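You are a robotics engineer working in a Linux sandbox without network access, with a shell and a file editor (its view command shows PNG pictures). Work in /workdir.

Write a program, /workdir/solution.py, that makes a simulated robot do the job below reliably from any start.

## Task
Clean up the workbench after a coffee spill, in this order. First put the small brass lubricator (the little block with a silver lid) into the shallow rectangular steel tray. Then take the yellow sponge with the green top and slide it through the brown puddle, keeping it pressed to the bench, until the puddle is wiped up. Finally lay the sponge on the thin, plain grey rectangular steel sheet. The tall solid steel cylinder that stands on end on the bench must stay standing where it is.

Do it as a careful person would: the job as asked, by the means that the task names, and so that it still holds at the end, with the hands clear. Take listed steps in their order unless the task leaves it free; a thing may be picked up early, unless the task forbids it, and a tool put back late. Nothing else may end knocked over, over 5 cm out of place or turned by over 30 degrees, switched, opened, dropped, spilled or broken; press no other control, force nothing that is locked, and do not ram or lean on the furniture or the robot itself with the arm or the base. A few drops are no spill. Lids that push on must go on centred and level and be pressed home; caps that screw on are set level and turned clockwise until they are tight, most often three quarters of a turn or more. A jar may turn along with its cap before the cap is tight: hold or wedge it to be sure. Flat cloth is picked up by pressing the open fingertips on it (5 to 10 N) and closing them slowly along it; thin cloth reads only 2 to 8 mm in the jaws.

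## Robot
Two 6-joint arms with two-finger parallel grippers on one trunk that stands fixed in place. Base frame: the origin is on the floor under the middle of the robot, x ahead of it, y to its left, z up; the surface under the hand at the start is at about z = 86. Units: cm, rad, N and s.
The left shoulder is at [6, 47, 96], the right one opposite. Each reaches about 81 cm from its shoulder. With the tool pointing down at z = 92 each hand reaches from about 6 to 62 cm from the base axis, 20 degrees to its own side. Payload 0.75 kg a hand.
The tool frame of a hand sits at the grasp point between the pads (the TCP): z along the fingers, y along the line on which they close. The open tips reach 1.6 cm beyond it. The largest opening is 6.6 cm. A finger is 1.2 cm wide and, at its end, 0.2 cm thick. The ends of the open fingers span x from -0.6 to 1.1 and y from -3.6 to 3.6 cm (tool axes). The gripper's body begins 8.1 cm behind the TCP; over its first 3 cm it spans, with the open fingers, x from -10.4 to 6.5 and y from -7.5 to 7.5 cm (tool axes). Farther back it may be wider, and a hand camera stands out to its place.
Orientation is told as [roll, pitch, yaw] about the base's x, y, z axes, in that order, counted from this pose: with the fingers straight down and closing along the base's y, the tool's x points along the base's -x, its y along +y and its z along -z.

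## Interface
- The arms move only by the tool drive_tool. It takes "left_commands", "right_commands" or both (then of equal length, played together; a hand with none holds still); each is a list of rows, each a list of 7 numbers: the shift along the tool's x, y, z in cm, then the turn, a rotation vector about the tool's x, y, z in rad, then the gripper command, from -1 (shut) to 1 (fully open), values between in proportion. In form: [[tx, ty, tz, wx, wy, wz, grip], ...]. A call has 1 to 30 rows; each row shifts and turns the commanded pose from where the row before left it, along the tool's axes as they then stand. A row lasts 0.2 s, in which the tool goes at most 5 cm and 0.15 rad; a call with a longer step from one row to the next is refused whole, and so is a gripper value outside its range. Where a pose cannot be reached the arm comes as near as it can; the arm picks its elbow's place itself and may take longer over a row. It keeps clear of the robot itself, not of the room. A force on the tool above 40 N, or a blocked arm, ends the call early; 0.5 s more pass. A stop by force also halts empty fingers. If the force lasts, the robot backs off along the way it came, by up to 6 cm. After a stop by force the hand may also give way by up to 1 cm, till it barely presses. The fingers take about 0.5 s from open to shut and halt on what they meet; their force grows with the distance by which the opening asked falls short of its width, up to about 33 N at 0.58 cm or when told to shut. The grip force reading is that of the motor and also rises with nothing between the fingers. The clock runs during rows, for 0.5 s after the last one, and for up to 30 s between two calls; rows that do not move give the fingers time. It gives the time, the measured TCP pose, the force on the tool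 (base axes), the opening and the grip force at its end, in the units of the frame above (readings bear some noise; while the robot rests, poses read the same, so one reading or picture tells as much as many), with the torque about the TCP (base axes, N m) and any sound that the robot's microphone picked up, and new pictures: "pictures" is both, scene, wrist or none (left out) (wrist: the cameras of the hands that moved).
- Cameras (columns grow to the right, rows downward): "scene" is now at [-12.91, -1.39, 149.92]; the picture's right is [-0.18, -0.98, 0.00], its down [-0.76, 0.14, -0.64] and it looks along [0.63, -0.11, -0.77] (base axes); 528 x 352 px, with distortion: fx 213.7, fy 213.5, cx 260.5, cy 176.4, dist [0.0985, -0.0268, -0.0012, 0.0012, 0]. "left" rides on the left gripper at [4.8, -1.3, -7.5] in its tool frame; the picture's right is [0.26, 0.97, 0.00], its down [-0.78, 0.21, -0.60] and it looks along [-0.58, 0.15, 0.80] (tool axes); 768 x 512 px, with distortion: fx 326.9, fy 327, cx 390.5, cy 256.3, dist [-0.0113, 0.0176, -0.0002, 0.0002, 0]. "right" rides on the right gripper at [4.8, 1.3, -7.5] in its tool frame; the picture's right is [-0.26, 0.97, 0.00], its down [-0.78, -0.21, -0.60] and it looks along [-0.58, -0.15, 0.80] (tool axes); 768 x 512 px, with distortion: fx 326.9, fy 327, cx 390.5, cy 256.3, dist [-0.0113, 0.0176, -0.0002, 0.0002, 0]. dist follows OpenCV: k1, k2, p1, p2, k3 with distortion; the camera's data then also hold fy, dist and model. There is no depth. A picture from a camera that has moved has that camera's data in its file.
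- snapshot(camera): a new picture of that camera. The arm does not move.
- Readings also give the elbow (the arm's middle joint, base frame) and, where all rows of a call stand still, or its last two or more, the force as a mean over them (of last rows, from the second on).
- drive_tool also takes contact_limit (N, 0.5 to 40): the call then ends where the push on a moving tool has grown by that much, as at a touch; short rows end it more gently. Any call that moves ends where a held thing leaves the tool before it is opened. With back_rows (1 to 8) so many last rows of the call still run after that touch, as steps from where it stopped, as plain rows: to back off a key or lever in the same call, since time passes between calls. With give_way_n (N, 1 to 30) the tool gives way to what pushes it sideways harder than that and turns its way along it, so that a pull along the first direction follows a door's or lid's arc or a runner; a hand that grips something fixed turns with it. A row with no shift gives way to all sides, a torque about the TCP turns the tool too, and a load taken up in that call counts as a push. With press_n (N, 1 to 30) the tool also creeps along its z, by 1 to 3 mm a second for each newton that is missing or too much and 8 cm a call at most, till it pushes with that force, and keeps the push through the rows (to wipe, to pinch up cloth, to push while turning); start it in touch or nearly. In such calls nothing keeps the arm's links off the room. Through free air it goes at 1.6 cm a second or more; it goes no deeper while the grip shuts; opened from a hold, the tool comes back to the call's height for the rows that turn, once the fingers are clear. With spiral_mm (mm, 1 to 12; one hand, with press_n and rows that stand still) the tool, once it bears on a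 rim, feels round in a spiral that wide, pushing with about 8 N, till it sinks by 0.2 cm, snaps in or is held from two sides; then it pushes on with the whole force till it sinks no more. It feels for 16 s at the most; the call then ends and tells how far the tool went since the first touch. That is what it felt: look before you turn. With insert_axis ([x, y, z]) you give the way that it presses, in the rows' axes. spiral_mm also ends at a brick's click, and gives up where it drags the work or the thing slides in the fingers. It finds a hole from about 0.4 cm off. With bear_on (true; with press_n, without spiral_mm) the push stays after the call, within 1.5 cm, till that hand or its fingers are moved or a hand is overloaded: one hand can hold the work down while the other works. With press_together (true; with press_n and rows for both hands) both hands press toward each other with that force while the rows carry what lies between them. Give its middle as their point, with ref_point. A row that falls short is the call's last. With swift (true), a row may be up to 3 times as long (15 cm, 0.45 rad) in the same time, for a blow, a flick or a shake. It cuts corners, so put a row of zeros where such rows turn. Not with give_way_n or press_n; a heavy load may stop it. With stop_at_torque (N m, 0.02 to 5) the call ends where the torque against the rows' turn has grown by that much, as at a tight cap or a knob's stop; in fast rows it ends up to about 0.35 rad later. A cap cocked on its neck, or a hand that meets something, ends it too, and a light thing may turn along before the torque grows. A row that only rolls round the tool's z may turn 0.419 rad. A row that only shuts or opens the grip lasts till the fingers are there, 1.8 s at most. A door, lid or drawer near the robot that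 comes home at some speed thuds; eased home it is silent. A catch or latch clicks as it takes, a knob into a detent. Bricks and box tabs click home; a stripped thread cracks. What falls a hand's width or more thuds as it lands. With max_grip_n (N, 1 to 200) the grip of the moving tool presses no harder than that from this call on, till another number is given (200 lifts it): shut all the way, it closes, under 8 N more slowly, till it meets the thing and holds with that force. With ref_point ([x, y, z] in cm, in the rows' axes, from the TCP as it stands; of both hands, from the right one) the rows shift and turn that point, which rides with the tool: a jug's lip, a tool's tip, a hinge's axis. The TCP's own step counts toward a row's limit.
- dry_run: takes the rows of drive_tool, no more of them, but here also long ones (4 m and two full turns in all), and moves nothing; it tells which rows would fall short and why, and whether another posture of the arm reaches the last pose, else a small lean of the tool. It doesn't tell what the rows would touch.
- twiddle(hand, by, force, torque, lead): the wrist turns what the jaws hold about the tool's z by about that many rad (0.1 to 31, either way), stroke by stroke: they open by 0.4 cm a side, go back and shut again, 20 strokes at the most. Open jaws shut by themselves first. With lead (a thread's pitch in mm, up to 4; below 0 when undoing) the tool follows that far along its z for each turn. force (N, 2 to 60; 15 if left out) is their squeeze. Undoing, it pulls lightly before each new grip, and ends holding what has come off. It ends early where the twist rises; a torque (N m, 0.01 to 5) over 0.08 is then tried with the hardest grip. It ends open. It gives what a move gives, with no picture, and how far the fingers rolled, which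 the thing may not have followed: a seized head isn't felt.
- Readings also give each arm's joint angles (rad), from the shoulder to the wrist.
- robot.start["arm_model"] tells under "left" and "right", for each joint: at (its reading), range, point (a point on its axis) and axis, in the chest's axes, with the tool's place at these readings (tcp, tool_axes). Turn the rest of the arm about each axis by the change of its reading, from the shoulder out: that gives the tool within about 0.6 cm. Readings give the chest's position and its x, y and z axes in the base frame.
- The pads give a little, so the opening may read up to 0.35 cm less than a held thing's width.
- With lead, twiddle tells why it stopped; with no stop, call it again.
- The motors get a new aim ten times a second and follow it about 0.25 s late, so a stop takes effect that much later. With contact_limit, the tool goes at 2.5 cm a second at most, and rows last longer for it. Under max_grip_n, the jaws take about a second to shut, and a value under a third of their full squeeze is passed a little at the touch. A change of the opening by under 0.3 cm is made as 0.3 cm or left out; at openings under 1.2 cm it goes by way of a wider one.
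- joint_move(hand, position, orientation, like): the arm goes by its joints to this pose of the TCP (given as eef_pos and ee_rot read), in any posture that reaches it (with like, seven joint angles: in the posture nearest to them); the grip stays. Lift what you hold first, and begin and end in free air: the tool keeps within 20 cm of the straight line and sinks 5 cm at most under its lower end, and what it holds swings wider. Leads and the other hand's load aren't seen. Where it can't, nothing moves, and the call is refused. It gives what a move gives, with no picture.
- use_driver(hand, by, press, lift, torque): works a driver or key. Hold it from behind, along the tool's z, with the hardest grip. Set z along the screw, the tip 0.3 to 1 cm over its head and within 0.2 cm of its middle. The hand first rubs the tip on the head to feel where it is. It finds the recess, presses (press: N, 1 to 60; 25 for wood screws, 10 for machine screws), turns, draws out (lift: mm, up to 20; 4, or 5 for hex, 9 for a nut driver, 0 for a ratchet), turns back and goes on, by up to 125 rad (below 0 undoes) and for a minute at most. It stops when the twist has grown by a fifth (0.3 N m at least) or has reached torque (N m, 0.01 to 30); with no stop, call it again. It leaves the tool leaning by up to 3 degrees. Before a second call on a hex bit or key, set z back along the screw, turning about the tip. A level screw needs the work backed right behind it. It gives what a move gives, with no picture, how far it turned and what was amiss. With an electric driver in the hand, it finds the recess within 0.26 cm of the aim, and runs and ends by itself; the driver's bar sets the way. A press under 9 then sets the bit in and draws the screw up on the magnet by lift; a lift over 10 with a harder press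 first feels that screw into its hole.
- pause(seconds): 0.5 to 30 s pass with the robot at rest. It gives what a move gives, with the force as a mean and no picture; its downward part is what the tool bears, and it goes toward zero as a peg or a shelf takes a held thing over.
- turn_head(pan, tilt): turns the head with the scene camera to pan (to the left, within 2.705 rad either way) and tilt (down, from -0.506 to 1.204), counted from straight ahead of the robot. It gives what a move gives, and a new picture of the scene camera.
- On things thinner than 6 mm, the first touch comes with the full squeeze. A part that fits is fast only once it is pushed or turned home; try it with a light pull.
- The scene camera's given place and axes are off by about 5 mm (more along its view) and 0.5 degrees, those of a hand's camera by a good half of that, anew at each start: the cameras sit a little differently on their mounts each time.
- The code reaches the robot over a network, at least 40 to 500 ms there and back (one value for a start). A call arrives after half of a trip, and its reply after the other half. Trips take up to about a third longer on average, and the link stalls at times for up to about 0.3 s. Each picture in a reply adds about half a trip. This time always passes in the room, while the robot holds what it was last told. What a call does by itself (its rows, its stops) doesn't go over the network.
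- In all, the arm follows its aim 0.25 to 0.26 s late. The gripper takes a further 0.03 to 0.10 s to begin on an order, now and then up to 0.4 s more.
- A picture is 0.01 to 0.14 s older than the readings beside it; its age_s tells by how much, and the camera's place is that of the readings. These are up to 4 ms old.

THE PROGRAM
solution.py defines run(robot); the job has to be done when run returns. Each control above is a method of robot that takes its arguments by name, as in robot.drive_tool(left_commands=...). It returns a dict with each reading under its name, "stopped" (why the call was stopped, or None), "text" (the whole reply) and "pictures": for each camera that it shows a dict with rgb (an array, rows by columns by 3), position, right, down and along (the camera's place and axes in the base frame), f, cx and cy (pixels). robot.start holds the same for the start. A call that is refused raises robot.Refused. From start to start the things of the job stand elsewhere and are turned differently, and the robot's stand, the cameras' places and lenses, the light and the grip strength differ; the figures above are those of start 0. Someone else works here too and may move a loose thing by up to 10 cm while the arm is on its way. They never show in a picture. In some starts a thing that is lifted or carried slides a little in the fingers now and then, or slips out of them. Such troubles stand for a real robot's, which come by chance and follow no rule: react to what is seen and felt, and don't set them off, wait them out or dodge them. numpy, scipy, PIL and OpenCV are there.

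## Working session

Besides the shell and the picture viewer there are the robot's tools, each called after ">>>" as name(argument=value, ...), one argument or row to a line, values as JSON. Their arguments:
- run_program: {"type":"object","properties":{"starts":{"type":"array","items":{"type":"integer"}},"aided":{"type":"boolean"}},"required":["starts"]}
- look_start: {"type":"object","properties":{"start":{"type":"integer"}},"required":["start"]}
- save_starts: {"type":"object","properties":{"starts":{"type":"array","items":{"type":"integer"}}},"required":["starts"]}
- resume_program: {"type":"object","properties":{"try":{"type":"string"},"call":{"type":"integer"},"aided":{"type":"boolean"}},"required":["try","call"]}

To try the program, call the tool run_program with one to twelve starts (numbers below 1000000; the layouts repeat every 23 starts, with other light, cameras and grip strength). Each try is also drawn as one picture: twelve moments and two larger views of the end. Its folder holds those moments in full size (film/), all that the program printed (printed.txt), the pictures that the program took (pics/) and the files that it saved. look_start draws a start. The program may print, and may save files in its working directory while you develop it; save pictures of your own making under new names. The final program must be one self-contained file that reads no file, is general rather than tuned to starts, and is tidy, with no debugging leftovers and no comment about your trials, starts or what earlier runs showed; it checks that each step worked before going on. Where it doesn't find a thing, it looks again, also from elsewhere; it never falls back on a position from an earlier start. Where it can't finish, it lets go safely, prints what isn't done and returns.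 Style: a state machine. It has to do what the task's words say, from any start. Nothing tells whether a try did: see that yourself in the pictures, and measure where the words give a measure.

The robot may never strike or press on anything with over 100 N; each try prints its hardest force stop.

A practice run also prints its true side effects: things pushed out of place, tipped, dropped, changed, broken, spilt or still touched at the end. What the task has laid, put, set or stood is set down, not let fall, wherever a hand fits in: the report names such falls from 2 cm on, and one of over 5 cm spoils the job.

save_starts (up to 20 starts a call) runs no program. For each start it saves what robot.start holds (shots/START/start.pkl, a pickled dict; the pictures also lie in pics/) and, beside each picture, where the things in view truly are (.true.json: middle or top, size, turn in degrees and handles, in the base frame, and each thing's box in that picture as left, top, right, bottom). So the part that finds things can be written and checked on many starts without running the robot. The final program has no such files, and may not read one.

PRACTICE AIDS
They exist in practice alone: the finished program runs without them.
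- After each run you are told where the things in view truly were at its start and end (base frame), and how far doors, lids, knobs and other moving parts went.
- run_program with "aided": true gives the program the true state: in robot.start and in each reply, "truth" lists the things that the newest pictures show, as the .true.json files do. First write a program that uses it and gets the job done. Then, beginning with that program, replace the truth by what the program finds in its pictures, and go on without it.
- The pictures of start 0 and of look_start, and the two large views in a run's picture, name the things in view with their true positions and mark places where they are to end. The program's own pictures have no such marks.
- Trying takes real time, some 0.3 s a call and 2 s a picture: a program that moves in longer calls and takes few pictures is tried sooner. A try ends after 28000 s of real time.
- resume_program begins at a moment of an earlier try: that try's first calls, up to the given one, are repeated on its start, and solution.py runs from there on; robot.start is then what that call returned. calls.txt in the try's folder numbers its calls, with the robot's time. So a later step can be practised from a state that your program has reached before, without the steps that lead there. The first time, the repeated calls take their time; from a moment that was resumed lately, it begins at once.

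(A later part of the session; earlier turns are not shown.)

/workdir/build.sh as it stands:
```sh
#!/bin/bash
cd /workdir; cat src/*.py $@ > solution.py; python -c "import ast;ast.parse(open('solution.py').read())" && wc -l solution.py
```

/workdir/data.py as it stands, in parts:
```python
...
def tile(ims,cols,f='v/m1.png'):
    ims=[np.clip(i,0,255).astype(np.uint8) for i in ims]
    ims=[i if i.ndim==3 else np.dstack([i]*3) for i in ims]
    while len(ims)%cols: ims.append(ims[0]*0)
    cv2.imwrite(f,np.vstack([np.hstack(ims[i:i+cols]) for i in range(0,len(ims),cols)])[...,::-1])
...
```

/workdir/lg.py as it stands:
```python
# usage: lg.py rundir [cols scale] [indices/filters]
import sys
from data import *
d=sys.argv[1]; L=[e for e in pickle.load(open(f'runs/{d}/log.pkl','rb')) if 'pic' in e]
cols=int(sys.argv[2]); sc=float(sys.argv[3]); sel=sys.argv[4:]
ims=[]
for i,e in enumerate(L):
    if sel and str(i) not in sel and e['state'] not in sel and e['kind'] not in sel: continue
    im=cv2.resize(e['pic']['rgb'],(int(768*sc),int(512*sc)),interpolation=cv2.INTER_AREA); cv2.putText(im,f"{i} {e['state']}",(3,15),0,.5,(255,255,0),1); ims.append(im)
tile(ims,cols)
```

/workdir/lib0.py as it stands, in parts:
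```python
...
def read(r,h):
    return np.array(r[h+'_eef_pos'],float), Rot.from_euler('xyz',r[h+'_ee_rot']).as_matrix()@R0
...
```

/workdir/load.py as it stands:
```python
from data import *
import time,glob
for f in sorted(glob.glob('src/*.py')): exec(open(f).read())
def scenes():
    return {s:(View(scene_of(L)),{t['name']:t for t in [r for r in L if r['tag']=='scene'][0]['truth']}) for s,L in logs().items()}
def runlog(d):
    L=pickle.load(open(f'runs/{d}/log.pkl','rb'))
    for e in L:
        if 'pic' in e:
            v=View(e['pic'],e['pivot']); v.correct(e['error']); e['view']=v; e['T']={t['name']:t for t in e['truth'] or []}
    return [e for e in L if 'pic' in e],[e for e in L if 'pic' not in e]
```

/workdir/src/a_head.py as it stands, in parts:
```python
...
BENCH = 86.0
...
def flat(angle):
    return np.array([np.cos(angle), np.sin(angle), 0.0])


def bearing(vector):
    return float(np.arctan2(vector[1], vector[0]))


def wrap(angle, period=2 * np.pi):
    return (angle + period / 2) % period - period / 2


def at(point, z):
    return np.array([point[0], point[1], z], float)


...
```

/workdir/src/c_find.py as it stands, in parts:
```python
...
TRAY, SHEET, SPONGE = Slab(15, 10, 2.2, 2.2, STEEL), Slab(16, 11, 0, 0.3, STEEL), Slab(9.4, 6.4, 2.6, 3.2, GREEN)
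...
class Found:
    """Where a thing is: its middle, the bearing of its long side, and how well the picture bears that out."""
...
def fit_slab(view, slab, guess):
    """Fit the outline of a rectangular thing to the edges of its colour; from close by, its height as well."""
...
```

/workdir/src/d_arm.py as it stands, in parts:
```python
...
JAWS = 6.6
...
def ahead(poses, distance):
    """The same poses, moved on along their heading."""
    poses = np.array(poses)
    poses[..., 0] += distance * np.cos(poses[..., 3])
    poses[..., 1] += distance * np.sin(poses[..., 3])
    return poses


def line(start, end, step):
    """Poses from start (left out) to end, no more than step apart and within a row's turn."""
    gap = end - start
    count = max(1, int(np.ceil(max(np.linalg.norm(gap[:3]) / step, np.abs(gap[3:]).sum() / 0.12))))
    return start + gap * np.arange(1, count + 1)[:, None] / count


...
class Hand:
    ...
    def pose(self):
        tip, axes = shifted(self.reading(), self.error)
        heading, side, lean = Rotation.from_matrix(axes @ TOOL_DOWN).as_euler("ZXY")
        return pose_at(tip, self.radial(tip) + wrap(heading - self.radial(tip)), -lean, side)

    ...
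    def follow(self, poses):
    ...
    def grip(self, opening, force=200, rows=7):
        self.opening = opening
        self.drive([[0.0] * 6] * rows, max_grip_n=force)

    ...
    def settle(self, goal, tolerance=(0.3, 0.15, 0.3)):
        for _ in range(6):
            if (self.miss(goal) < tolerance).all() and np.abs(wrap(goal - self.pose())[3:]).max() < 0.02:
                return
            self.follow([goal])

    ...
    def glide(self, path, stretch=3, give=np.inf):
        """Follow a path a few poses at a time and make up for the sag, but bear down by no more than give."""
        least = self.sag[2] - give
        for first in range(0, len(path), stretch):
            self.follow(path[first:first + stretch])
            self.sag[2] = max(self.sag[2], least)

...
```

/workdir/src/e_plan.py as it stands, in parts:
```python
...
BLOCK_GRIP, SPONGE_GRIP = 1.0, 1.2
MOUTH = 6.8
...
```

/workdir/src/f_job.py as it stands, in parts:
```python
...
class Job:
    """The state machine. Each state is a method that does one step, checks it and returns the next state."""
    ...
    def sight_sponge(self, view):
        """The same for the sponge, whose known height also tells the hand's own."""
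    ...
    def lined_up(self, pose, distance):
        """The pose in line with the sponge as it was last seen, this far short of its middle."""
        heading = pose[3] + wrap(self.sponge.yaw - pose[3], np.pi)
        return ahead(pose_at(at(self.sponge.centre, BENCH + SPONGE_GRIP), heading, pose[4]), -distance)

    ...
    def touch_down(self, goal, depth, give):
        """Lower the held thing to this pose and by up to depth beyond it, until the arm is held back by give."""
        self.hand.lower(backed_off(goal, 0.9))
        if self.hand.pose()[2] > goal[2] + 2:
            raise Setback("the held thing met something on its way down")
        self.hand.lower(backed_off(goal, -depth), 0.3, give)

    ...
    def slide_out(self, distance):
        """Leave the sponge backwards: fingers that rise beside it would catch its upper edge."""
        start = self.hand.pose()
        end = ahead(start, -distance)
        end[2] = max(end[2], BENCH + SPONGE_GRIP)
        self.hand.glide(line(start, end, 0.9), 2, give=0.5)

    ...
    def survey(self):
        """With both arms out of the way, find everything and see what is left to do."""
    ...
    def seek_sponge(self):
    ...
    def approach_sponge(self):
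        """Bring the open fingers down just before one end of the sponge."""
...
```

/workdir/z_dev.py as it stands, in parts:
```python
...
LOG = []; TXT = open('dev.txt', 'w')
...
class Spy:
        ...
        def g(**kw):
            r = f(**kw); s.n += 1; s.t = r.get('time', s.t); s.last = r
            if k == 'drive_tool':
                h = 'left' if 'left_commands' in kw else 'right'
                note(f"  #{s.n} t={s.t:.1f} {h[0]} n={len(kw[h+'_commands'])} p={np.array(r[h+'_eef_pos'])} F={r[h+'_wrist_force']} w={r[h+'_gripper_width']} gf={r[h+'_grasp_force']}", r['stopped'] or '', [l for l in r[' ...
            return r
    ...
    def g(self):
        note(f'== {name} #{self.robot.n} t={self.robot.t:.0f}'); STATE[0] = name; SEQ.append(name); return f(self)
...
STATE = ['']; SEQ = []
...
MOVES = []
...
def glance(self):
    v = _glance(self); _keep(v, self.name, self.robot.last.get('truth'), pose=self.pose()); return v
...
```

```bash
cd /workdir && cat > t34.py <<'E'
exec(open('load.py').read())
ims=[]
for s in (1,10,12):
    L,_=runlog(f'024_start{s}')
    k=max(i for i,e in enumerate(L) if e['state'] in('aim_at_sponge','take_sponge'))
    for i in (k-2,k-1,k):
        e=L[i]; t=e['T'].get('sponge'); print(s,i,e['state'],e['pose'],t and (t['centre'],t['top_z']))
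        ims.append(cv2.resize(e['pic']['rgb'],(480,320)))
tile(ims,3)
E
python t34.py; for s in 10 12; do grep -n -B14 -A8 "== let_go" runs/024_start$s/dev.txt | cut -c1-170 | head -40; done
```

```text
1 136 take_sponge [56.35 37.23 87.17  0.74  0.3  -0.  ] ([57.7, 38.4, 87.7], 89.3)
1 137 take_sponge [57.36 38.31 87.22  0.73  0.3  -0.  ] ([58.5, 39.3, 87.7], 89.4)
1 138 aim_at_sponge [53.21 37.41 87.27  0.3   0.3  -0.  ] ([54.5, 37.5, 87.7], 89.3)
10 27 take_sponge [42.71 17.49 87.1   0.09  0.42  0.  ] ([44.7, 17.3, 87.6], 89.2)
10 28 take_sponge [44.32 17.55 87.15  0.09  0.42 -0.  ] ([45.1, 17.4, 87.7], 89.3)
10 29 aim_at_sponge [38.09 17.78 87.25 -0.04  0.42  0.  ] ([38.0, 17.6, 87.7], 89.3)
12 81 take_sponge [23.89 16.56 87.2  -2.01  0.3  -0.  ] ([22.6, 14.1, 87.6], 89.2)
12 82 take_sponge [23.38 15.07 87.13 -2.01  0.3  -0.  ] ([22.1, 12.5, 87.5], 89.6)
12 83 take_sponge [22.55 13.83 87.16 -2.01  0.29 -0.  ] ([21.2, 11.2, 87.2], 89.8)
165-  #150 t=171.6 l n=7 p=[44.57 18.41 88.37] F=[-6.0, 5.3, 2.8] w=4.52 gf=5.9  
166-  #151 t=173.8 l n=7 p=[44.59 18.36 88.37] F=[-10.2, 9.1, 0.6] w=6.59 gf=0.5  
167-  #152 t=175.0 l n=3 p=[42.97 18.24 88.52] F=[12.8, -12.3, -2.7] w=6.59 gf=0.2  
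168-  #153 t=176.0 l n=2 p=[41.2  18.02 88.4 ] F=[12.8, -11.5, -3.2] w=6.59 gf=0.2  
169-  #154 t=177.1 l n=3 p=[39.6  17.84 88.39] F=[10.9, -11.1, -4.5] w=6.59 gf=0.6  
170-  #155 t=178.3 l n=3 p=[37.85 17.75 88.48] F=[10.7, -11.1, -4.3] w=6.59 gf=0.1  
171-== aim_at_sponge #155 t=178
172-  #156 t=179.3 l n=2 p=[38.21 18.66 88.43] F=[8.7, -11.6, -3.3] w=6.59 gf=0.1  
173-   track_slab (array([37.99, 17.83, 89.19]), 171, 0.58)
174-== approach_sponge #157 t=179
175-   matched [37.99 17.83 87.2  -0.15  0.42  0.  ]
176-  #158 t=181.9 l n=8 p=[31.55 19.87 97.47] F=[9.9, -10.0, -1.6] w=6.59 gf=0.6  
177-  look left pose [31.57 19.05 96.38 -0.14  0.42 -0.  ] err [-0.19 -0.76  0.55] [ 0.81 -2.76 -1.57] [(2, 3), (41, 47), (16, 19)] 2.7s
178-   track_slab None
179:== let_go #159 t=182
180-  #160 t=185.8 l n=7 p=[31.43 19.87 97.45] F=[6.5, -7.9, -1.5] w=6.59 gf=0.5  
181-== survey #160 t=186
182-  #161 t=188.8 l n=12 p=[ 32.64  48.06 112.42] F=[-10.2, -1.8, -9.5] w=6.59 gf=0.2  
183-   track_slab (array([ 47.5 , -30.19,  88.2 ]), 13, 0.85)
184-   track_slab (array([54.8 ,  9.41, 86.3 ]), 90, 0.86)
185-  #166 t=200.2 l n=12 p=[ 21.73  26.09 109.62] F=[2.7, -0.5, 6.2] w=6.59 gf=0.0  
186-  look left pose [ 21.71  25.52 108.44  -0.57   0.53  -0.  ] err [-0.31 -0.32  0.42] [-0.09 -3.68  0.25] [(22, 28)] 1.6s
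187-  #168 t=204.1 l n=12 p=[ 33.07  47.19 112.19] F=[-10.5, -1.3, -10.6] w=6.59 gf=0.2  
484-  #447 t=581.8 l n=7 p=[23.41 15.27 89.08] F=[-4.3, 4.9, 0.5] w=4.69 gf=5.2  
485-  #448 t=584.1 l n=7 p=[23.45 15.26 89.08] F=[-3.7, 6.9, 0.5] w=6.6 gf=0.1  
486-  #449 t=585.4 l n=2 p=[23.23 14.95 89.07] F=[-3.3, 6.9, 3.3] w=6.6 gf=0.0  
487-  #450 t=586.3 l n=1 p=[23.07 14.72 88.98] F=[-5.9, 9.6, 1.4] w=6.6 gf=0.0  
488-  #451 t=587.5 l n=2 p=[22.93 14.27 89.06] F=[-5.3, 10.5, -0.7] w=6.6 gf=0.1  
489-  #452 t=588.6 l n=2 p=[22.91 13.9  88.95] F=[-4.2, 9.8, 1.5] w=6.6 gf=0.1  
490-   track_slab (array([22.5 , 13.28, 88.98]), 57, 0.4)
491-  #454 t=592.7 l n=7 p=[22.98 13.63 89.02] F=[0.1, 0.6, 3.2] w=4.67 gf=5.0  
492-  #455 t=595.0 l n=7 p=[22.98 13.63 89.01] F=[-2.3, 3.7, 1.5] w=6.58 gf=0.3  
493-  #456 t=596.3 l n=2 p=[22.65 13.31 88.96] F=[-1.9, 4.6, 4.0] w=6.58 gf=0.3  
494-  #457 t=597.5 l n=2 p=[22.42 13.27 88.83] F=[-3.3, 5.7, 2.2] w=6.58 gf=0.4  
495-  #458 t=598.7 l n=2 p=[22.31 13.12 88.78] F=[-3.9, 7.1, 3.1] w=6.58 gf=0.5  
496-  #459 t=599.8 l n=2 p=[22.08 12.65 88.76] F=[-6.8, 9.4, -0.4] w=6.58 gf=0.8  
497-   track_slab None
498:== let_go #460 t=600
499-  #461 t=602.5 l n=7 p=[22.09 12.59 88.79] F=[-3.8, 6.4, 1.2] w=6.58 gf=0.8  
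500-  #462 t=603.9 l n=3 p=[22.85 14.14 88.75] F=[6.7, -12.2, -5.1] w=6.56 gf=0.4  
501-  #463 t=605.0 l n=2 p=[23.49 15.53 88.72] F=[7.5, -11.7, -4.8] w=6.56 gf=0.1  
502-  #464 t=606.2 l n=2 p=[24.26 17.2  88.77] F=[7.7, -10.9, -4.0] w=6.56 gf=0.1  
503-  #465 t=607.3 l n=2 p=[24.95 18.79 88.87] F=[8.2, -9.8, -4.0] w=6.56 gf=0.1  
504-  #466 t=608.5 l n=2 p=[25.02 19.14 90.08] F=[-1.2, 0.0, -9.0] w=6.56 gf=0.0  
505-  #467 t=609.4 l n=1 p=[25.35 19.47 91.11] F=[-1.0, -0.7, -9.5] w=6.56 gf=0.0  
506-  #468 t=610.4 l n=1 p=[25.47 19.7  92.34] F=[-0.7, 0.0, -9.3] w=6.56 gf=0.0  
```

View /workdir/v/m1.png

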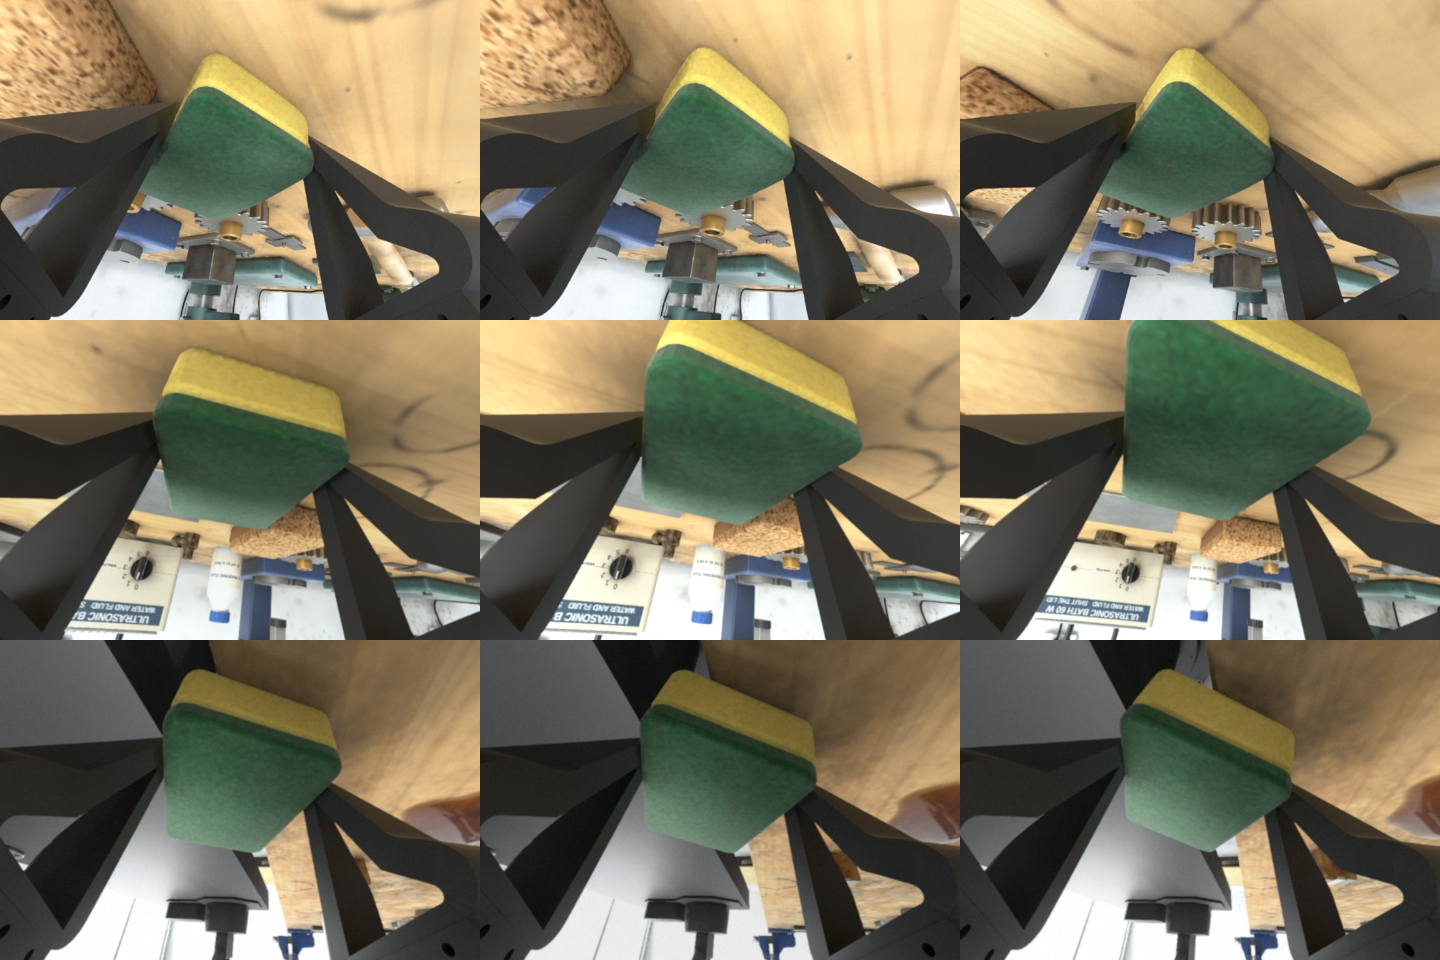

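```bash
cd /workdir; cat > t35.py <<'E'
exec(open('load.py').read())
def tyaw(t):
    c=np.array(t['corners']); return bearing(max([c[(i+1)%4]-c[i] for i in range(4)],key=lambda x:np.hypot(*x[:2])))
for d in ('023_start1','023_start13'):
    L,_=runlog(d); by=collections.defaultdict(list)
    for e in L:
        if e['state'].isdigit(): by[int(e['state'])].append(e)
    for k,es in by.items():
        if len(es)<4 or k%2: continue
        e=es[-1]; t=e['T']['sponge']; q=e['pose']
        f=fit_slab(e['view'],SPONGE,Found(at(t['centre'],89.2),tyaw(t),0))
        print(d[4:],k,'short %.1f theta %+.1f score %.2f true turn %+.0f'%((f.centre-q[:3])@flat(q[3]),np.degrees(wrap(f.yaw-q[3],np.pi)),f.score,np.degrees(wrap(tyaw(t)-tyaw(es[1]['T']['sponge']),np.pi))),end=' | ' if k%4==0 else '\n')
print(t)
E
python t35.py
```

```text
start1 0 short 0.3 theta +1.1 score 0.61 true turn +1 | start1 2 short 0.8 theta -1.1 score 0.61 true turn -1
start1 4 short 0.2 theta -0.1 score 0.65 true turn +0 | start1 6 short 0.4 theta +0.1 score 0.64 true turn +0
start1 8 short 0.4 theta -1.8 score 0.62 true turn -2 | start1 10 short 4.0 theta +13.4 score 0.63 true turn +14
start1 12 short 0.2 theta -0.2 score 0.63 true turn +0 | start1 14 short 0.4 theta +1.2 score 0.61 true turn +1
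start1 16 short 4.0 theta +11.4 score 0.59 true turn +11 | start1 20 short 0.9 theta -0.3 score 0.60 true turn -1 | start1 22 short 4.0 theta +11.7 score 0.61 true turn +12
start1 24 short 4.0 theta +11.5 score 0.62 true turn +12 | start1 26 short 4.0 theta +10.6 score 0.64 true turn +10
start1 28 short 0.8 theta +3.0 score 0.65 true turn +2 | start1 30 short 0.3 theta +0.3 score 0.66 true turn +0
start1 32 short 2.3 theta +4.8 score 0.64 true turn +5 | start1 34 short 3.9 theta -10.9 score 0.61 true turn -11
start13 0 short 0.3 theta +1.1 score 0.56 true turn +1 | start13 4 short 0.8 theta -0.6 score 0.52 true turn -0 | start13 6 short 0.4 theta +0.2 score 0.53 true turn +1
start13 8 short 0.4 theta +0.1 score 0.58 true turn +0 | start13 10 short 0.9 theta +0.9 score 0.50 true turn +1
start13 12 short 0.5 theta +0.1 score 0.54 true turn +0 | start13 14 short 0.6 theta -1.4 score 0.55 true turn -1
start13 16 short 0.5 theta -2.3 score 0.59 true turn -3 | start13 18 short 0.5 theta -0.9 score 0.58 true turn -1
start13 20 short 2.6 theta +1.2 score 0.51 true turn +1 | start13 22 short 0.7 theta +1.6 score 0.53 true turn +1
start13 24 short 0.5 theta -0.1 score 0.55 true turn +1 | start13 26 short 0.4 theta +0.2 score 0.54 true turn +0
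start13 28 short 3.7 theta -12.4 score 0.50 true turn -12 | start13 30 short 0.5 theta -0.7 score 0.55 true turn -1
start13 32 short 0.6 theta +1.1 score 0.56 true turn +1 | start13 34 short 1.1 theta -2.3 score 0.52 true turn -3
{'name': 'sponge', 'centre': [34.5, -5.9, 87.6], 'corners': [[38.3, -9.8, 88.9], [36.6, -1.0, 86.3], [30.7, -2.1, 88.9], [32.4, -10.9, 86.3]], 'top_z': 89.2}
```

```bash
cd /workdir && cat > e_w.py <<'E'

def run(robot):
    spy = Spy(robot); job = Job(spy); out = open('exp.txt', 'w'); rng = np.random.default_rng(2)
    def p(*a): print(*a, end=' ', file=out, flush=True)
    G = globals()
    def state(tag):
        h = job.hand; v = h.glance(); q = h.pose(); t = [t for t in spy.last['truth'] if t['name'] == 'sponge'][0]
        c = job.sight_sponge(v); short = (job.sponge.centre - q[:3]) @ flat(q[3]); th = wrap(job.sponge.yaw - q[3], np.pi)
        p(f"{tag}[{short:.1f} {np.degrees(th):+.0f}" + (f" top{t['top_z']-86:.1f}" if t['top_z'] > 89.25 else '') + ']'); return short, th, c
    def unjam(th, kind):
        h = job.hand; a = h.pose(); b = a.copy(); b[2] = BENCH + 0.2; b[3] += th * (kind != 'down')
        h.glide(line(a, b, 0.25), 9); b2 = b.copy(); b2[2] = BENCH + SPONGE_GRIP; h.follow([b2])
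    def leave(kind):
        h = job.hand
        for _ in range(5):
            short, th, _ = state('')
            if short > 5.8: return True
            if abs(th) > 0.035 and _ is not None:
                unjam(th, kind); short, th, _ = state('U' + kind); kind = 'turn'
            job.slide_out(min(MOUTH - short, 3.5))
        return False
    try:
        job.block_in_tray = True; job.survey(); job.seek_sponge(); h = job.hand
        while job.approach_sponge().__name__ != 'aim_at_sponge': pass
        home = job.lane.copy(); lane = job.lane
        for trial in range(20):
            STATE[0] = str(trial); G['SPONGE_GRIP'] = z = (0.9, 1.2)[trial % 2]; stretch = (2, 9)[trial // 2 % 2]
            p(f'\nz{z} s{stretch}')
            for distance, tolerance in ((6.6, (0.3, 0.15, 0.3)), (5.9, (0.15, 0.03, 0.25))):
                h.settle(job.lined_up(lane, distance), tolerance); job.sight_sponge(h.glance())
            lane = job.lined_up(lane, 0); h.follow([ahead(lane, -4.5)])
            short, th, c = state('first'); push = c[:3] @ flat(lane[3]); p(f'push{push:+.2f} turn{np.degrees(c[3]):+.1f}')
            if push > 0.1 or abs(c[3]) > 0.013:
                h.glide(line(ahead(lane, -4.5), ahead(lane, -2.5), 0.9), 2); p('BAD')
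            else:
                h.glide(line(ahead(lane, -4.5), ahead(lane, -0.3), 0.9), stretch); short, th, c = state('in')
                if short < 1.5:
                    h.grip(0, 8); job.taken_at = q = h.pose(); up = q + [0, 0, 1, 0, 0, 0]; g = home.copy(); g[2] = q[2]
                    h.glide([up, *line(up, g + [0, 0, 1, 0, 0, 0], 1.5)]); job.touch_down(g, 0.9, 0.35); g[2] = h.pose()[2]; p(f'press{q[2]-g[2]:.1f}')
                    s = np.r_[flat(g[3] + np.pi / 2), 0, 0, 0]
                    h.glide(np.concatenate([line(g, g + 3 * s, 1.2), line(g + 3 * s, g - 3 * s, 1.2), line(g - 3 * s, g, 1.2)]), give=0.5)
                    if trial % 3 == 2:
                        h.grip(5.8); tw = rng.choice([-1, 1]) * 0.2; g[3] += tw; h.follow([g - [0, 0, 0, tw / 2, 0, 0], g]); p('TWIST')
                    g[2] = q[2]; h.follow([g]); p(f'w{h.width}'); h.grip(JAWS); job.taken_at = None
                    job.sponge = Found(at(h.pose()[:3] + short * flat(g[3]), SPONGE.high), g[3], 0)
            if not leave(('turn', 'down')[trial // 3 % 2]): p('STUCK'); break
    except Exception: traceback.print_exc(file=out)
    pickle.dump(LOG, open('log.pkl', 'wb')); pickle.dump(MOVES, open('moves.pkl', 'wb'))
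E
./build.sh z_dev.py e_w.py
```

```text
1410 solution.py
```

>>> run_program(
  starts=[6,15,18],
  aided=true,
)

```text
start 6: the program ran to its end; ended at 247 s after 183 calls; force stops 1, the hardest at 40 N; side effects: sponge is still touched; picture: runs/025_start6/film.png
truly, at the start (base frame, cm): brass lubricator middle [30.6, -5.3, 87.5], turned 14.0 degrees; steel parts tray middle [44.8, -25.9, 87.1], turned -10.0 degrees; sponge middle [34.6, 31.0, 87.6]; steel tender panel middle [56.9, 21.2, 86.1], turned 85.0 degrees; steel billet middle [43.7, -38.1, 93.0], turned 138.0 degrees; 15 mm spanner middle [52.0, 0.5, 86.4], turned -88.0 degrees; sanding block middle [55.5, 34.5, 87.5], turned -2.0 degrees; oily eccentric middle [68.0, 17.0, 86.8], turned -40.0 degrees; sooty clack valve middle [68.4, 26.3, 87.8], turned -60.0 degrees; new change gear middle [65.0, -5.0, 86.6], turned -90.0 degrees
truly, at the end (base frame, cm): brass lubricator middle [30.6, -5.3, 87.5], turned 14.0 degrees; steel parts tray middle [44.8, -25.9, 87.1], turned -10.0 degrees; sponge middle [33.9, 30.4, 87.6]; steel tender panel middle [56.9, 21.2, 86.1], turned 85.0 degrees; steel billet middle [43.7, -38.1, 93.0], turned 138.0 degrees; sanding block middle [55.5, 34.5, 87.5], turned -2.0 degrees; bronze bush middle [63.0, 43.0, 88.2], slid to 0.0 (shut 0.0, open 1.3); gear with a started bush middle [63.0, 43.0, 87.0], turned -90.0 degrees; sooty clack valve middle [68.4, 26.3, 87.8], turned -60.0 degrees; bronze bush middle [63.0, 52.0, 88.2], slid to 0.0 (shut 0.0, open 1.3); gear with a started bush middle [63.0, 52.0, 87.0], turned -90.0 degrees; 15 mm spanner middle [52.0, 0.5, 86.4], turned -88.0 degrees; oily eccentric middle [68.0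, 17.0, 86.8], turned -40.0 degrees; mesh rig crank middle [61.0, -39.1, 90.0], turned to 0.0 degrees (shut 0.0, open 360.0); cleaning fluid bottle middle [75.0, 34.5, 91.5], turned -80.0 degrees; cleaning fluid cap middle [75.0, 34.5, 96.6], turned -80.0 degrees
truly, parts that move: bronze bush slides from 0 (shut) to 13 (open) mm: 0 at the start, 0 to 0 on the way, 0 at the end; spoke's cross strip turns from 0 (shut) to 360 (open) degrees: 0 at the start, 0 to 0 on the way, 0 at the end; mesh rig crank turns from 0 (shut) to 360 (open) degrees: 0 at the start, 0 to 0 on the way, 0 at the end

start 15: the program ran to its end; ended at 44 s after 22 calls; force stops 0; side effects: sponge was laid on the spill, not wiped over it; picture: runs/025_start15/film.png
truly, at the start (base frame, cm): brass lubricator middle [32.4, -24.1, 87.5], turned -165.0 degrees; steel parts tray middle [64.6, -29.1, 87.1], turned 176.0 degrees; sponge middle [36.0, 22.2, 87.6]; steel tender panel middle [55.0, 9.0, 86.1], turned -90.0 degrees; steel billet middle [46.3, -40.0, 93.0], turned -2.0 degrees; 15 mm spanner middle [52.0, -9.5, 86.4], turned -88.0 degrees; sanding block middle [55.5, 24.5, 87.5], turned -2.0 degrees; new change gear middle [65.0, -15.0, 86.6], turned -90.0 degrees; oily eccentric middle [68.0, 7.0, 86.8], turned -40.0 degrees
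truly, at the end (base frame, cm): brass lubricator middle [32.4, -24.1, 87.5], turned -165.0 degrees; steel parts tray middle [64.6, -29.1, 87.1], turned 176.0 degrees; sponge middle [36.0, 22.2, 87.6]; steel tender panel middle [55.0, 9.0, 86.1], turned -90.0 degrees; steel billet middle [46.3, -40.0, 93.0], turned -2.0 degrees; sanding block middle [55.5, 24.5, 87.5], turned -2.0 degrees; hammer middle [51.5, 61.0, 87.6], turned -88.0 degrees; bronze bush middle [63.0, 33.0, 88.2], slid to 0.0 (shut 0.0, open 1.3); gear with a started bush middle [63.0, 33.0, 87.0], turned -90.0 degrees; bronze bush middle [63.0, 42.0, 88.2], slid to 0.0 (shut 0.0, open 1.3); gear with a started bush middle [63.0, 42.0, 87.0], turned -90.0 degrees; sooty clack valve middle [68.4, 16.3, 87.8], turned -60.0 degrees; mesh rig crank middle [61.0, -49.1, 90.0], turned to 0.0 degrees (shut 0.0, open 360.0); spoke's cross strip middle [63.0, 54.0, 86.4], turned to 0.0 degrees (shut 0.0, open 360.0); spoke with an unset rivet middle [63.0, 54.0, 86.5], turned -85.0 degrees; oily eccentric middle [68.0, 7.0, 86.8], turned -40.0 degrees
truly, parts that move: bronze bush slides from 0 (shut) to 13 (open) mm: 0 at the start, 0 to 0 on the way, 0 at the end; spoke's cross strip turns from 0 (shut) to 360 (open) degrees: 0 at the start, 0 to 0 on the way, 0 at the end; mesh rig crank turns from 0 (shut) to 360 (open) degrees: 0 at the start, 0 to 0 on the way, 0 at the end

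start 18: the program ran to its end; ended at 666 s after 599 calls; force stops 0; side effects: none; picture: runs/025_start18/film.png
truly, at the start (base frame, cm): brass lubricator middle [37.8, -5.3, 87.5], turned -54.0 degrees; steel parts tray middle [46.1, -25.5, 87.1], turned 97.0 degrees; sponge middle [36.8, 29.8, 87.6]; steel tender panel middle [53.5, 14.2, 86.1], turned -4.0 degrees; steel billet middle [58.6, -34.7, 93.0], turned -18.0 degrees; 15 mm spanner middle [52.0, -4.5, 86.4], turned -88.0 degrees; sanding block middle [55.5, 29.5, 87.5], turned -2.0 degrees; new change gear middle [65.0, -10.0, 86.6], turned -90.0 degrees; mesh rig crank middle [61.0, -44.1, 90.0], turned to 0.0 degrees (shut 0.0, open 360.0)
truly, at the end (base frame, cm): brass lubricator middle [37.8, -5.3, 87.5], turned -54.0 degrees; steel parts tray middle [46.1, -25.5, 87.1], turned 97.0 degrees; sponge middle [36.9, 29.6, 87.6]; steel tender panel middle [53.5, 14.2, 86.1], turned -4.0 degrees; steel billet middle [58.6, -34.7, 93.0], turned -18.0 degrees; sanding block middle [55.5, 29.5, 87.5], turned -2.0 degrees; hammer middle [51.5, 66.0, 87.6], turned -88.0 degrees; bronze bush middle [63.0, 38.0, 88.2], slid to 0.0 (shut 0.0, open 1.3); gear with a started bush middle [63.0, 38.0, 87.0], turned -90.0 degrees; bronze bush middle [63.0, 47.0, 88.2], slid to 0.0 (shut 0.0, open 1.3); gear with a started bush middle [63.0, 47.0, 87.0], turned -90.0 degrees; sooty clack valve middle [68.4, 21.3, 87.8], turned -60.0 degrees; mesh rig crank middle [61.0, -44.1, 90.0], turned to 0.0 degrees (shut 0.0, open 360.0); cleaning fluid bottle middle [75.0, 29.5, 91.5], turned -80.0 degrees; cleaning fluid cap middle [75.0, 29.5, 96.6], turned -80.0 degrees; oily eccentric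 middle [68.0, 12.0, 86.8], turned -40.0 degrees
truly, parts that move: mesh rig crank turns from 0 (shut) to 360 (open) degrees: 0 at the start, 0 to 0 on the way, 0 at the end; bronze bush slides from 0 (shut) to 13 (open) mm: 0 at the start, 0 to 0 on the way, 0 at the end; spoke's cross strip turns from 0 (shut) to 360 (open) degrees: 0 at the start, 0 to 0 on the way, 0 at the end
```

```bash
cd /workdir; for s in 6 15 18; do echo "== $s"; cut -c1-260 runs/025_start$s/exp.txt; echo; done
```

```text
== 6

z0.9 s2 first[4.7 -1] push+0.17 turn-1.1 BAD [3.2 +1] [6.8 +1] 
z1.2 s2 first[4.4 -0] push-0.12 turn-0.2 in[1.1 -1] press0.5 w4.67 [1.2 -2] [4.0 +0] [6.9 +1] 
z0.9 s9 first[4.6 -1] push+0.11 turn-0.8 BAD [2.9 -1] [6.4 -2] 
z1.2 s9 first[4.5 +0] push-0.11 turn+0.0 in[0.8 -0] press0.3 w4.81 [0.9 -1] [4.3 -0] [7.0 +0] 
z0.9 s2 first[4.5 -0] push-0.07 turn-0.1 in[1.0 +3] press0.5 w4.09 [1.2 -0] [4.1 -0] [6.8 -1] 
z1.2 s2 first[4.6 -1] push+0.11 turn-1.0 BAD [3.0 +0] [6.4 -0] 
z0.9 s9 first[4.5 -0] push-0.01 turn+0.1 in[0.5 -1] press0.5 Traceback (most recent call last):
  File "solution.py", line 1403, in run
    h.glide(np.concatenate([line(g, g + 3 * s, 1.2), line(g + 3 * s, g - 3 * s, 1.2), line(g - 3 * s, g, 1.2)]), give=0.5)
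    ~~~~~~~^^^^^^^^^^^^^^^^^^^^^^^^^^^^^^^^^^^^^^^^^^^^^^^^^^^^^^^^^^^^^^^^^^^^^^^^^^^^^^^^^^^^^^^^^^^^^^^^^^^^^^^^^^^^^^^
  File "solution.py", line 804, in glide
    self.follow(path[first:first + stretch])
    ~~~~~~~~~~~^^^^^^^^^^^^^^^^^^^^^^^^^^^^^
  File "solution.py", line 748, in follow
    self.drive(steps)
    ~~~~~~~~~~^^^^^^^
  File "solution.py", line 1332, in drive
    try: return _drive(self, aims, *a, **k)
                ~~~~~~^^^^^^^^^^^^^^^^^^^^^
  File "solution.py", line 733, in drive
    raise Setback(f"the {self.name} arm stopped: {trouble}")
<run_path>.Setback: the left arm stopped: stopped in row 3 (left hand): the force on the tool passed its limit at 40 N (the readings are from after the stop); the commanded pose is now the measured one

== 15

z0.9 s2 Traceback (most recent call last):
  File "solution.py", line 1392, in run
    h.settle(job.lined_up(lane, distance), tolerance); job.sight_sponge(h.glance())
                                                       ~~~~~~~~~~~~~~~~^^^^^^^^^^^^
  File "solution.py", line 1042, in sight_sponge
    raise Setback("the sponge is gone")
<run_path>.Setback: the sponge is gone

== 18

z0.9 s2 first[4.5 +0] push-0.09 turn+0.0 in[0.3 -1] press0.4 w4.3 [0.4 -1] [3.9 -1] [6.9 -1] 
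z1.2 s2 first[4.5 -0] push+0.03 turn-0.5 in[0.6 -1] press0.4 w4.03 [0.8 -1] [4.2 -2] [6.9 -1] 
z0.9 s9 first[4.6 -1] push+0.09 turn-0.5 in[0.4 -0] press0.4 TWIST w5.69 [0.4 -0] [3.9 -1] [6.8 -0] 
z1.2 s9 first[4.6 -0] push+0.01 turn+0.1 in[0.7 -1] press0.7 w4.03 [0.9 -2] [4.3 -1] [6.8 -1] 
z0.9 s2 first[4.4 +0] push-0.11 turn-0.2 in[0.7 -0] press0.3 w4.19 [0.7 -0] [4.2 -1] [6.9 -1] 
z1.2 s2 first[4.5 -0] push-0.04 turn+0.0 in[0.7 -2] press0.5 TWIST w5.69 [0.7 -2] [4.0 +0] [6.9 +1] 
z0.9 s9 first[4.4 -0] push-0.04 turn-0.1 in[0.5 +0] press0.6 w4.16 [0.6 -1] [4.1 -2] [6.9 -1] 
z1.2 s9 first[4.5 +0] push-0.09 turn+0.1 in[1.2 -0] press0.4 w3.96 [1.2 -0] [4.7 -0] [6.9 -0] 
z0.9 s2 first[4.5 +0] push-0.06 turn+0.1 in[0.7 -1] press0.4 TWIST w5.89 [0.7 -0] [4.2 -3] Uturn[4.2 +1] [6.8 +1] 
z1.2 s2 first[4.5 -0] push-0.02 turn-0.2 in[0.8 -0] press0.3 w3.89 [1.0 -0] [4.4 -1] [6.8 -2] 
z0.9 s9 first[4.7 -2] push+0.17 turn-1.7 BAD [3.1 -3] Udown[3.2 -1] [6.7 -1] 
z1.2 s9 first[4.6 -0] push-0.01 turn-0.3 in[1.1 +1] press0.3 TWIST w5.85 [1.2 -0] [4.5 -1] [6.7 -1] 
z0.9 s2 first[4.5 -0] push-0.08 turn+0.1 in[1.3 -2] press0.4 w4.16 [1.4 -2] [4.7 -3] Uturn[4.8 +1] [6.9 +2] 
z1.2 s2 first[4.5 -1] push+0.12 turn-1.5 BAD [2.7 -1] [6.2 -1] 
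z0.9 s9 first[4.6 -1] push+0.05 turn-1.4 BAD [2.8 -3] Uturn[2.8 +0] [6.3 +1] 
z1.2 s9 first[4.5 -0] push-0.02 turn-0.3 in[1.0 +1] press0.2 w3.94 [1.2 -0] [4.7 -2] [7.0 -1] 
z0.9 s2 first[4.5 +0] push-0.06 turn+0.2 in[0.2 -1] press0.5 w4.25 [0.3 -0] [3.7 -1] [6.9 -1] 
z1.2 s2 first[4.5 -0] push-0.05 turn-0.0 in[2.0 -0] [2.0 -0] [5.5 +1] [6.8 +1] 
z0.9 s9 first[4.7 -1] push+0.13 turn-1.0 BAD [2.9 -1] [6.4 -1] 
z1.2 s9 first[4.5 -0] push-0.05 turn+0.1 in[0.3 +0] press0.5 w4.03 [0.4 -0] [3.9 -1] [6.9 -0] 
```

```bash
cd /workdir && tail -22 runs/025_start6/dev.txt | cut -c1-150; echo; tail -22 runs/025_start15/dev.txt | cut -c1-200; python lg.py 025_start15 3 0.6
```

```text
  #162 t=217.2 l n=2 p=[33.64 36.58 88.41] F=[-13.0, 0.9, -0.1] w=6.61 gf=0.1  
  #163 t=218.7 l n=2 p=[33.65 36.73 88.29] F=[1.1, -0.1, 6.3] w=6.61 gf=0.1  
  #164 t=219.9 l n=2 p=[33.56 36.61 88.25] F=[9.4, 0.0, -3.7] w=6.61 gf=0.1  
   track_slab (array([36.45, 32.14, 89.11]), 105, 0.48)
  #166 t=222.0 l n=2 p=[33.82 35.42 88.5 ] F=[-12.6, 3.5, 0.7] w=6.61 gf=0.1  
   track_slab (array([36.39, 32.14, 89.11]), 105, 0.53)
  #168 t=224.8 l n=6 p=[34.78 31.44 88.19] F=[-11.9, 4.2, 1.0] w=6.61 gf=0.0  
   track_slab (array([36.4 , 32.  , 89.15]), 104, 0.58)
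  #170 t=229.0 l n=7 p=[34.98 31.29 88.21] F=[-7.8, 2.7, 0.7] w=4.96 gf=5.5  
  #171 t=230.5 l n=3 p=[34.52 31.47 89.15] F=[13.3, -4.8, -3.2] w=4.96 gf=4.8  
  #172 t=231.8 l n=2 p=[34.27 31.94 89.01] F=[13.9, -5.4, -2.5] w=4.96 gf=4.9  
  #173 t=233.1 l n=2 p=[34.24 31.71 88.85] F=[0.6, 1.2, 5.8] w=4.96 gf=4.7  
  #174 t=234.1 l n=1 p=[34.3  31.68 88.48] F=[1.5, 0.1, 5.9] w=4.96 gf=4.4  
  #175 t=235.2 l n=1 p=[34.25 31.48 88.28] F=[1.2, -0.7, 6.9] w=4.96 gf=5.0  
  #176 t=236.5 l n=2 p=[34.33 31.53 88.1 ] F=[3.3, 0.7, 9.5] w=4.96 gf=5.4  
  #177 t=237.8 l n=2 p=[34.42 31.42 87.91] F=[-12.3, 6.3, 7.4] w=4.99 gf=5.5  
  #178 t=239.1 l n=2 p=[34.48 31.25 87.71] F=[1.2, 3.5, 14.4] w=4.99 gf=5.4  
  #179 t=240.1 l n=1 p=[34.51 31.24 87.66] F=[-8.6, 9.5, 19.7] w=4.99 gf=6.1  
  #180 t=242.1 l n=4 p=[36.8  31.66 87.7 ] F=[-19.7, 1.8, 13.2] w=3.94 gf=5.5  
  #181 t=243.8 l n=4 p=[34.43 31.6  87.7 ] F=[16.7, -1.9, 3.3] w=4.0 gf=8.1  
  #182 t=245.4 l n=4 p=[32.4  31.06 87.7 ] F=[-16.1, 4.0, 12.0] w=3.94 gf=5.3  
  #183 t=247.2 l n=3 p=[33.54 31.17 87.74] F=[12.7, -2.0, 3.9] w=3.57 gf=9.3 stopped in row 3 (left hand): the force on the tool passed its limit at 4

   matched [38.12 23.18 87.2  -1.13  0.55  0.  ]
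  #8 t=21.7 l n=4 p=[33.06 30.27 98.21] F=[-10.7, 0.8, -4.1] w=6.6 gf=0.1  
  look left pose [33.4  30.36 96.2  -1.17  0.54 -0.02] err [ 0.15  0.63 -0.47] [ 3.64 -0.02 -3.15] [(6, 9), (69, 85)] 1.5s
   track_slab (array([36.54, 22.7 , 89.15]), 113, 0.84)
== approach_sponge #9 t=22
   matched [36.54 22.7  87.2  -1.17  0.55  0.  ]
  #10 t=24.9 l n=4 p=[32.84 30.36 98.06] F=[13.4, -1.5, 1.1] w=6.6 gf=0.1  
  look left pose [33.15 30.38 96.12 -1.17  0.55 -0.01] err [ 0.1   0.57 -0.4 ] [ 3.73  0.12 -3.17] [(5, 9), (71, 84), (458, 672)] 3.3s
   track_slab (array([36.53, 22.69, 89.17]), 113, 0.83)
   matched [36.53 22.69 87.2  -1.16  0.55  0.  ]
  #12 t=29.7 l n=4 p=[32.69 30.86 92.82] F=[-0.1, -0.3, 7.5] w=6.6 gf=0.2  
  look left pose [32.82 30.71 90.87 -1.18  0.56 -0.  ] err [-0.1   0.39 -0.41] [ 3.08  0.11 -3.96] [(4, 5), (117, 144), (124, 152)] 2.5s
   track_slab (array([36.5 , 22.69, 89.17]), 113, 0.55)
  #14 t=33.4 l n=2 p=[33.03 30.81 92.32] F=[-10.0, 4.8, 0.8] w=6.6 gf=0.0  
  #15 t=34.7 l n=2 p=[33.13 30.49 91.92] F=[0.5, 2.7, 7.7] w=6.6 gf=0.0  
  #16 t=36.1 l n=1 p=[33.12 30.23 91.2 ] F=[1.2, 2.3, 7.4] w=6.6 gf=0.1  
  #17 t=37.5 l n=2 p=[33.23 30.07 90.79] F=[-9.6, 4.8, 3.9] w=6.6 gf=0.1  
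  #18 t=38.8 l n=2 p=[33.34 29.65 90.14] F=[-6.4, 4.2, 3.4] w=6.6 gf=0.1  
  #19 t=40.2 l n=2 p=[33.5  29.35 89.72] F=[1.1, 1.9, 7.2] w=6.6 gf=0.2  
  #20 t=41.5 l n=2 p=[33.85 29.04 89.29] F=[-7.3, 4.7, 3.5] w=6.6 gf=0.0  
  #21 t=42.9 l n=2 p=[33.77 28.98 88.67] F=[1.1, 2.0, 6.6] w=6.6 gf=0.0  
   track_slab None
```

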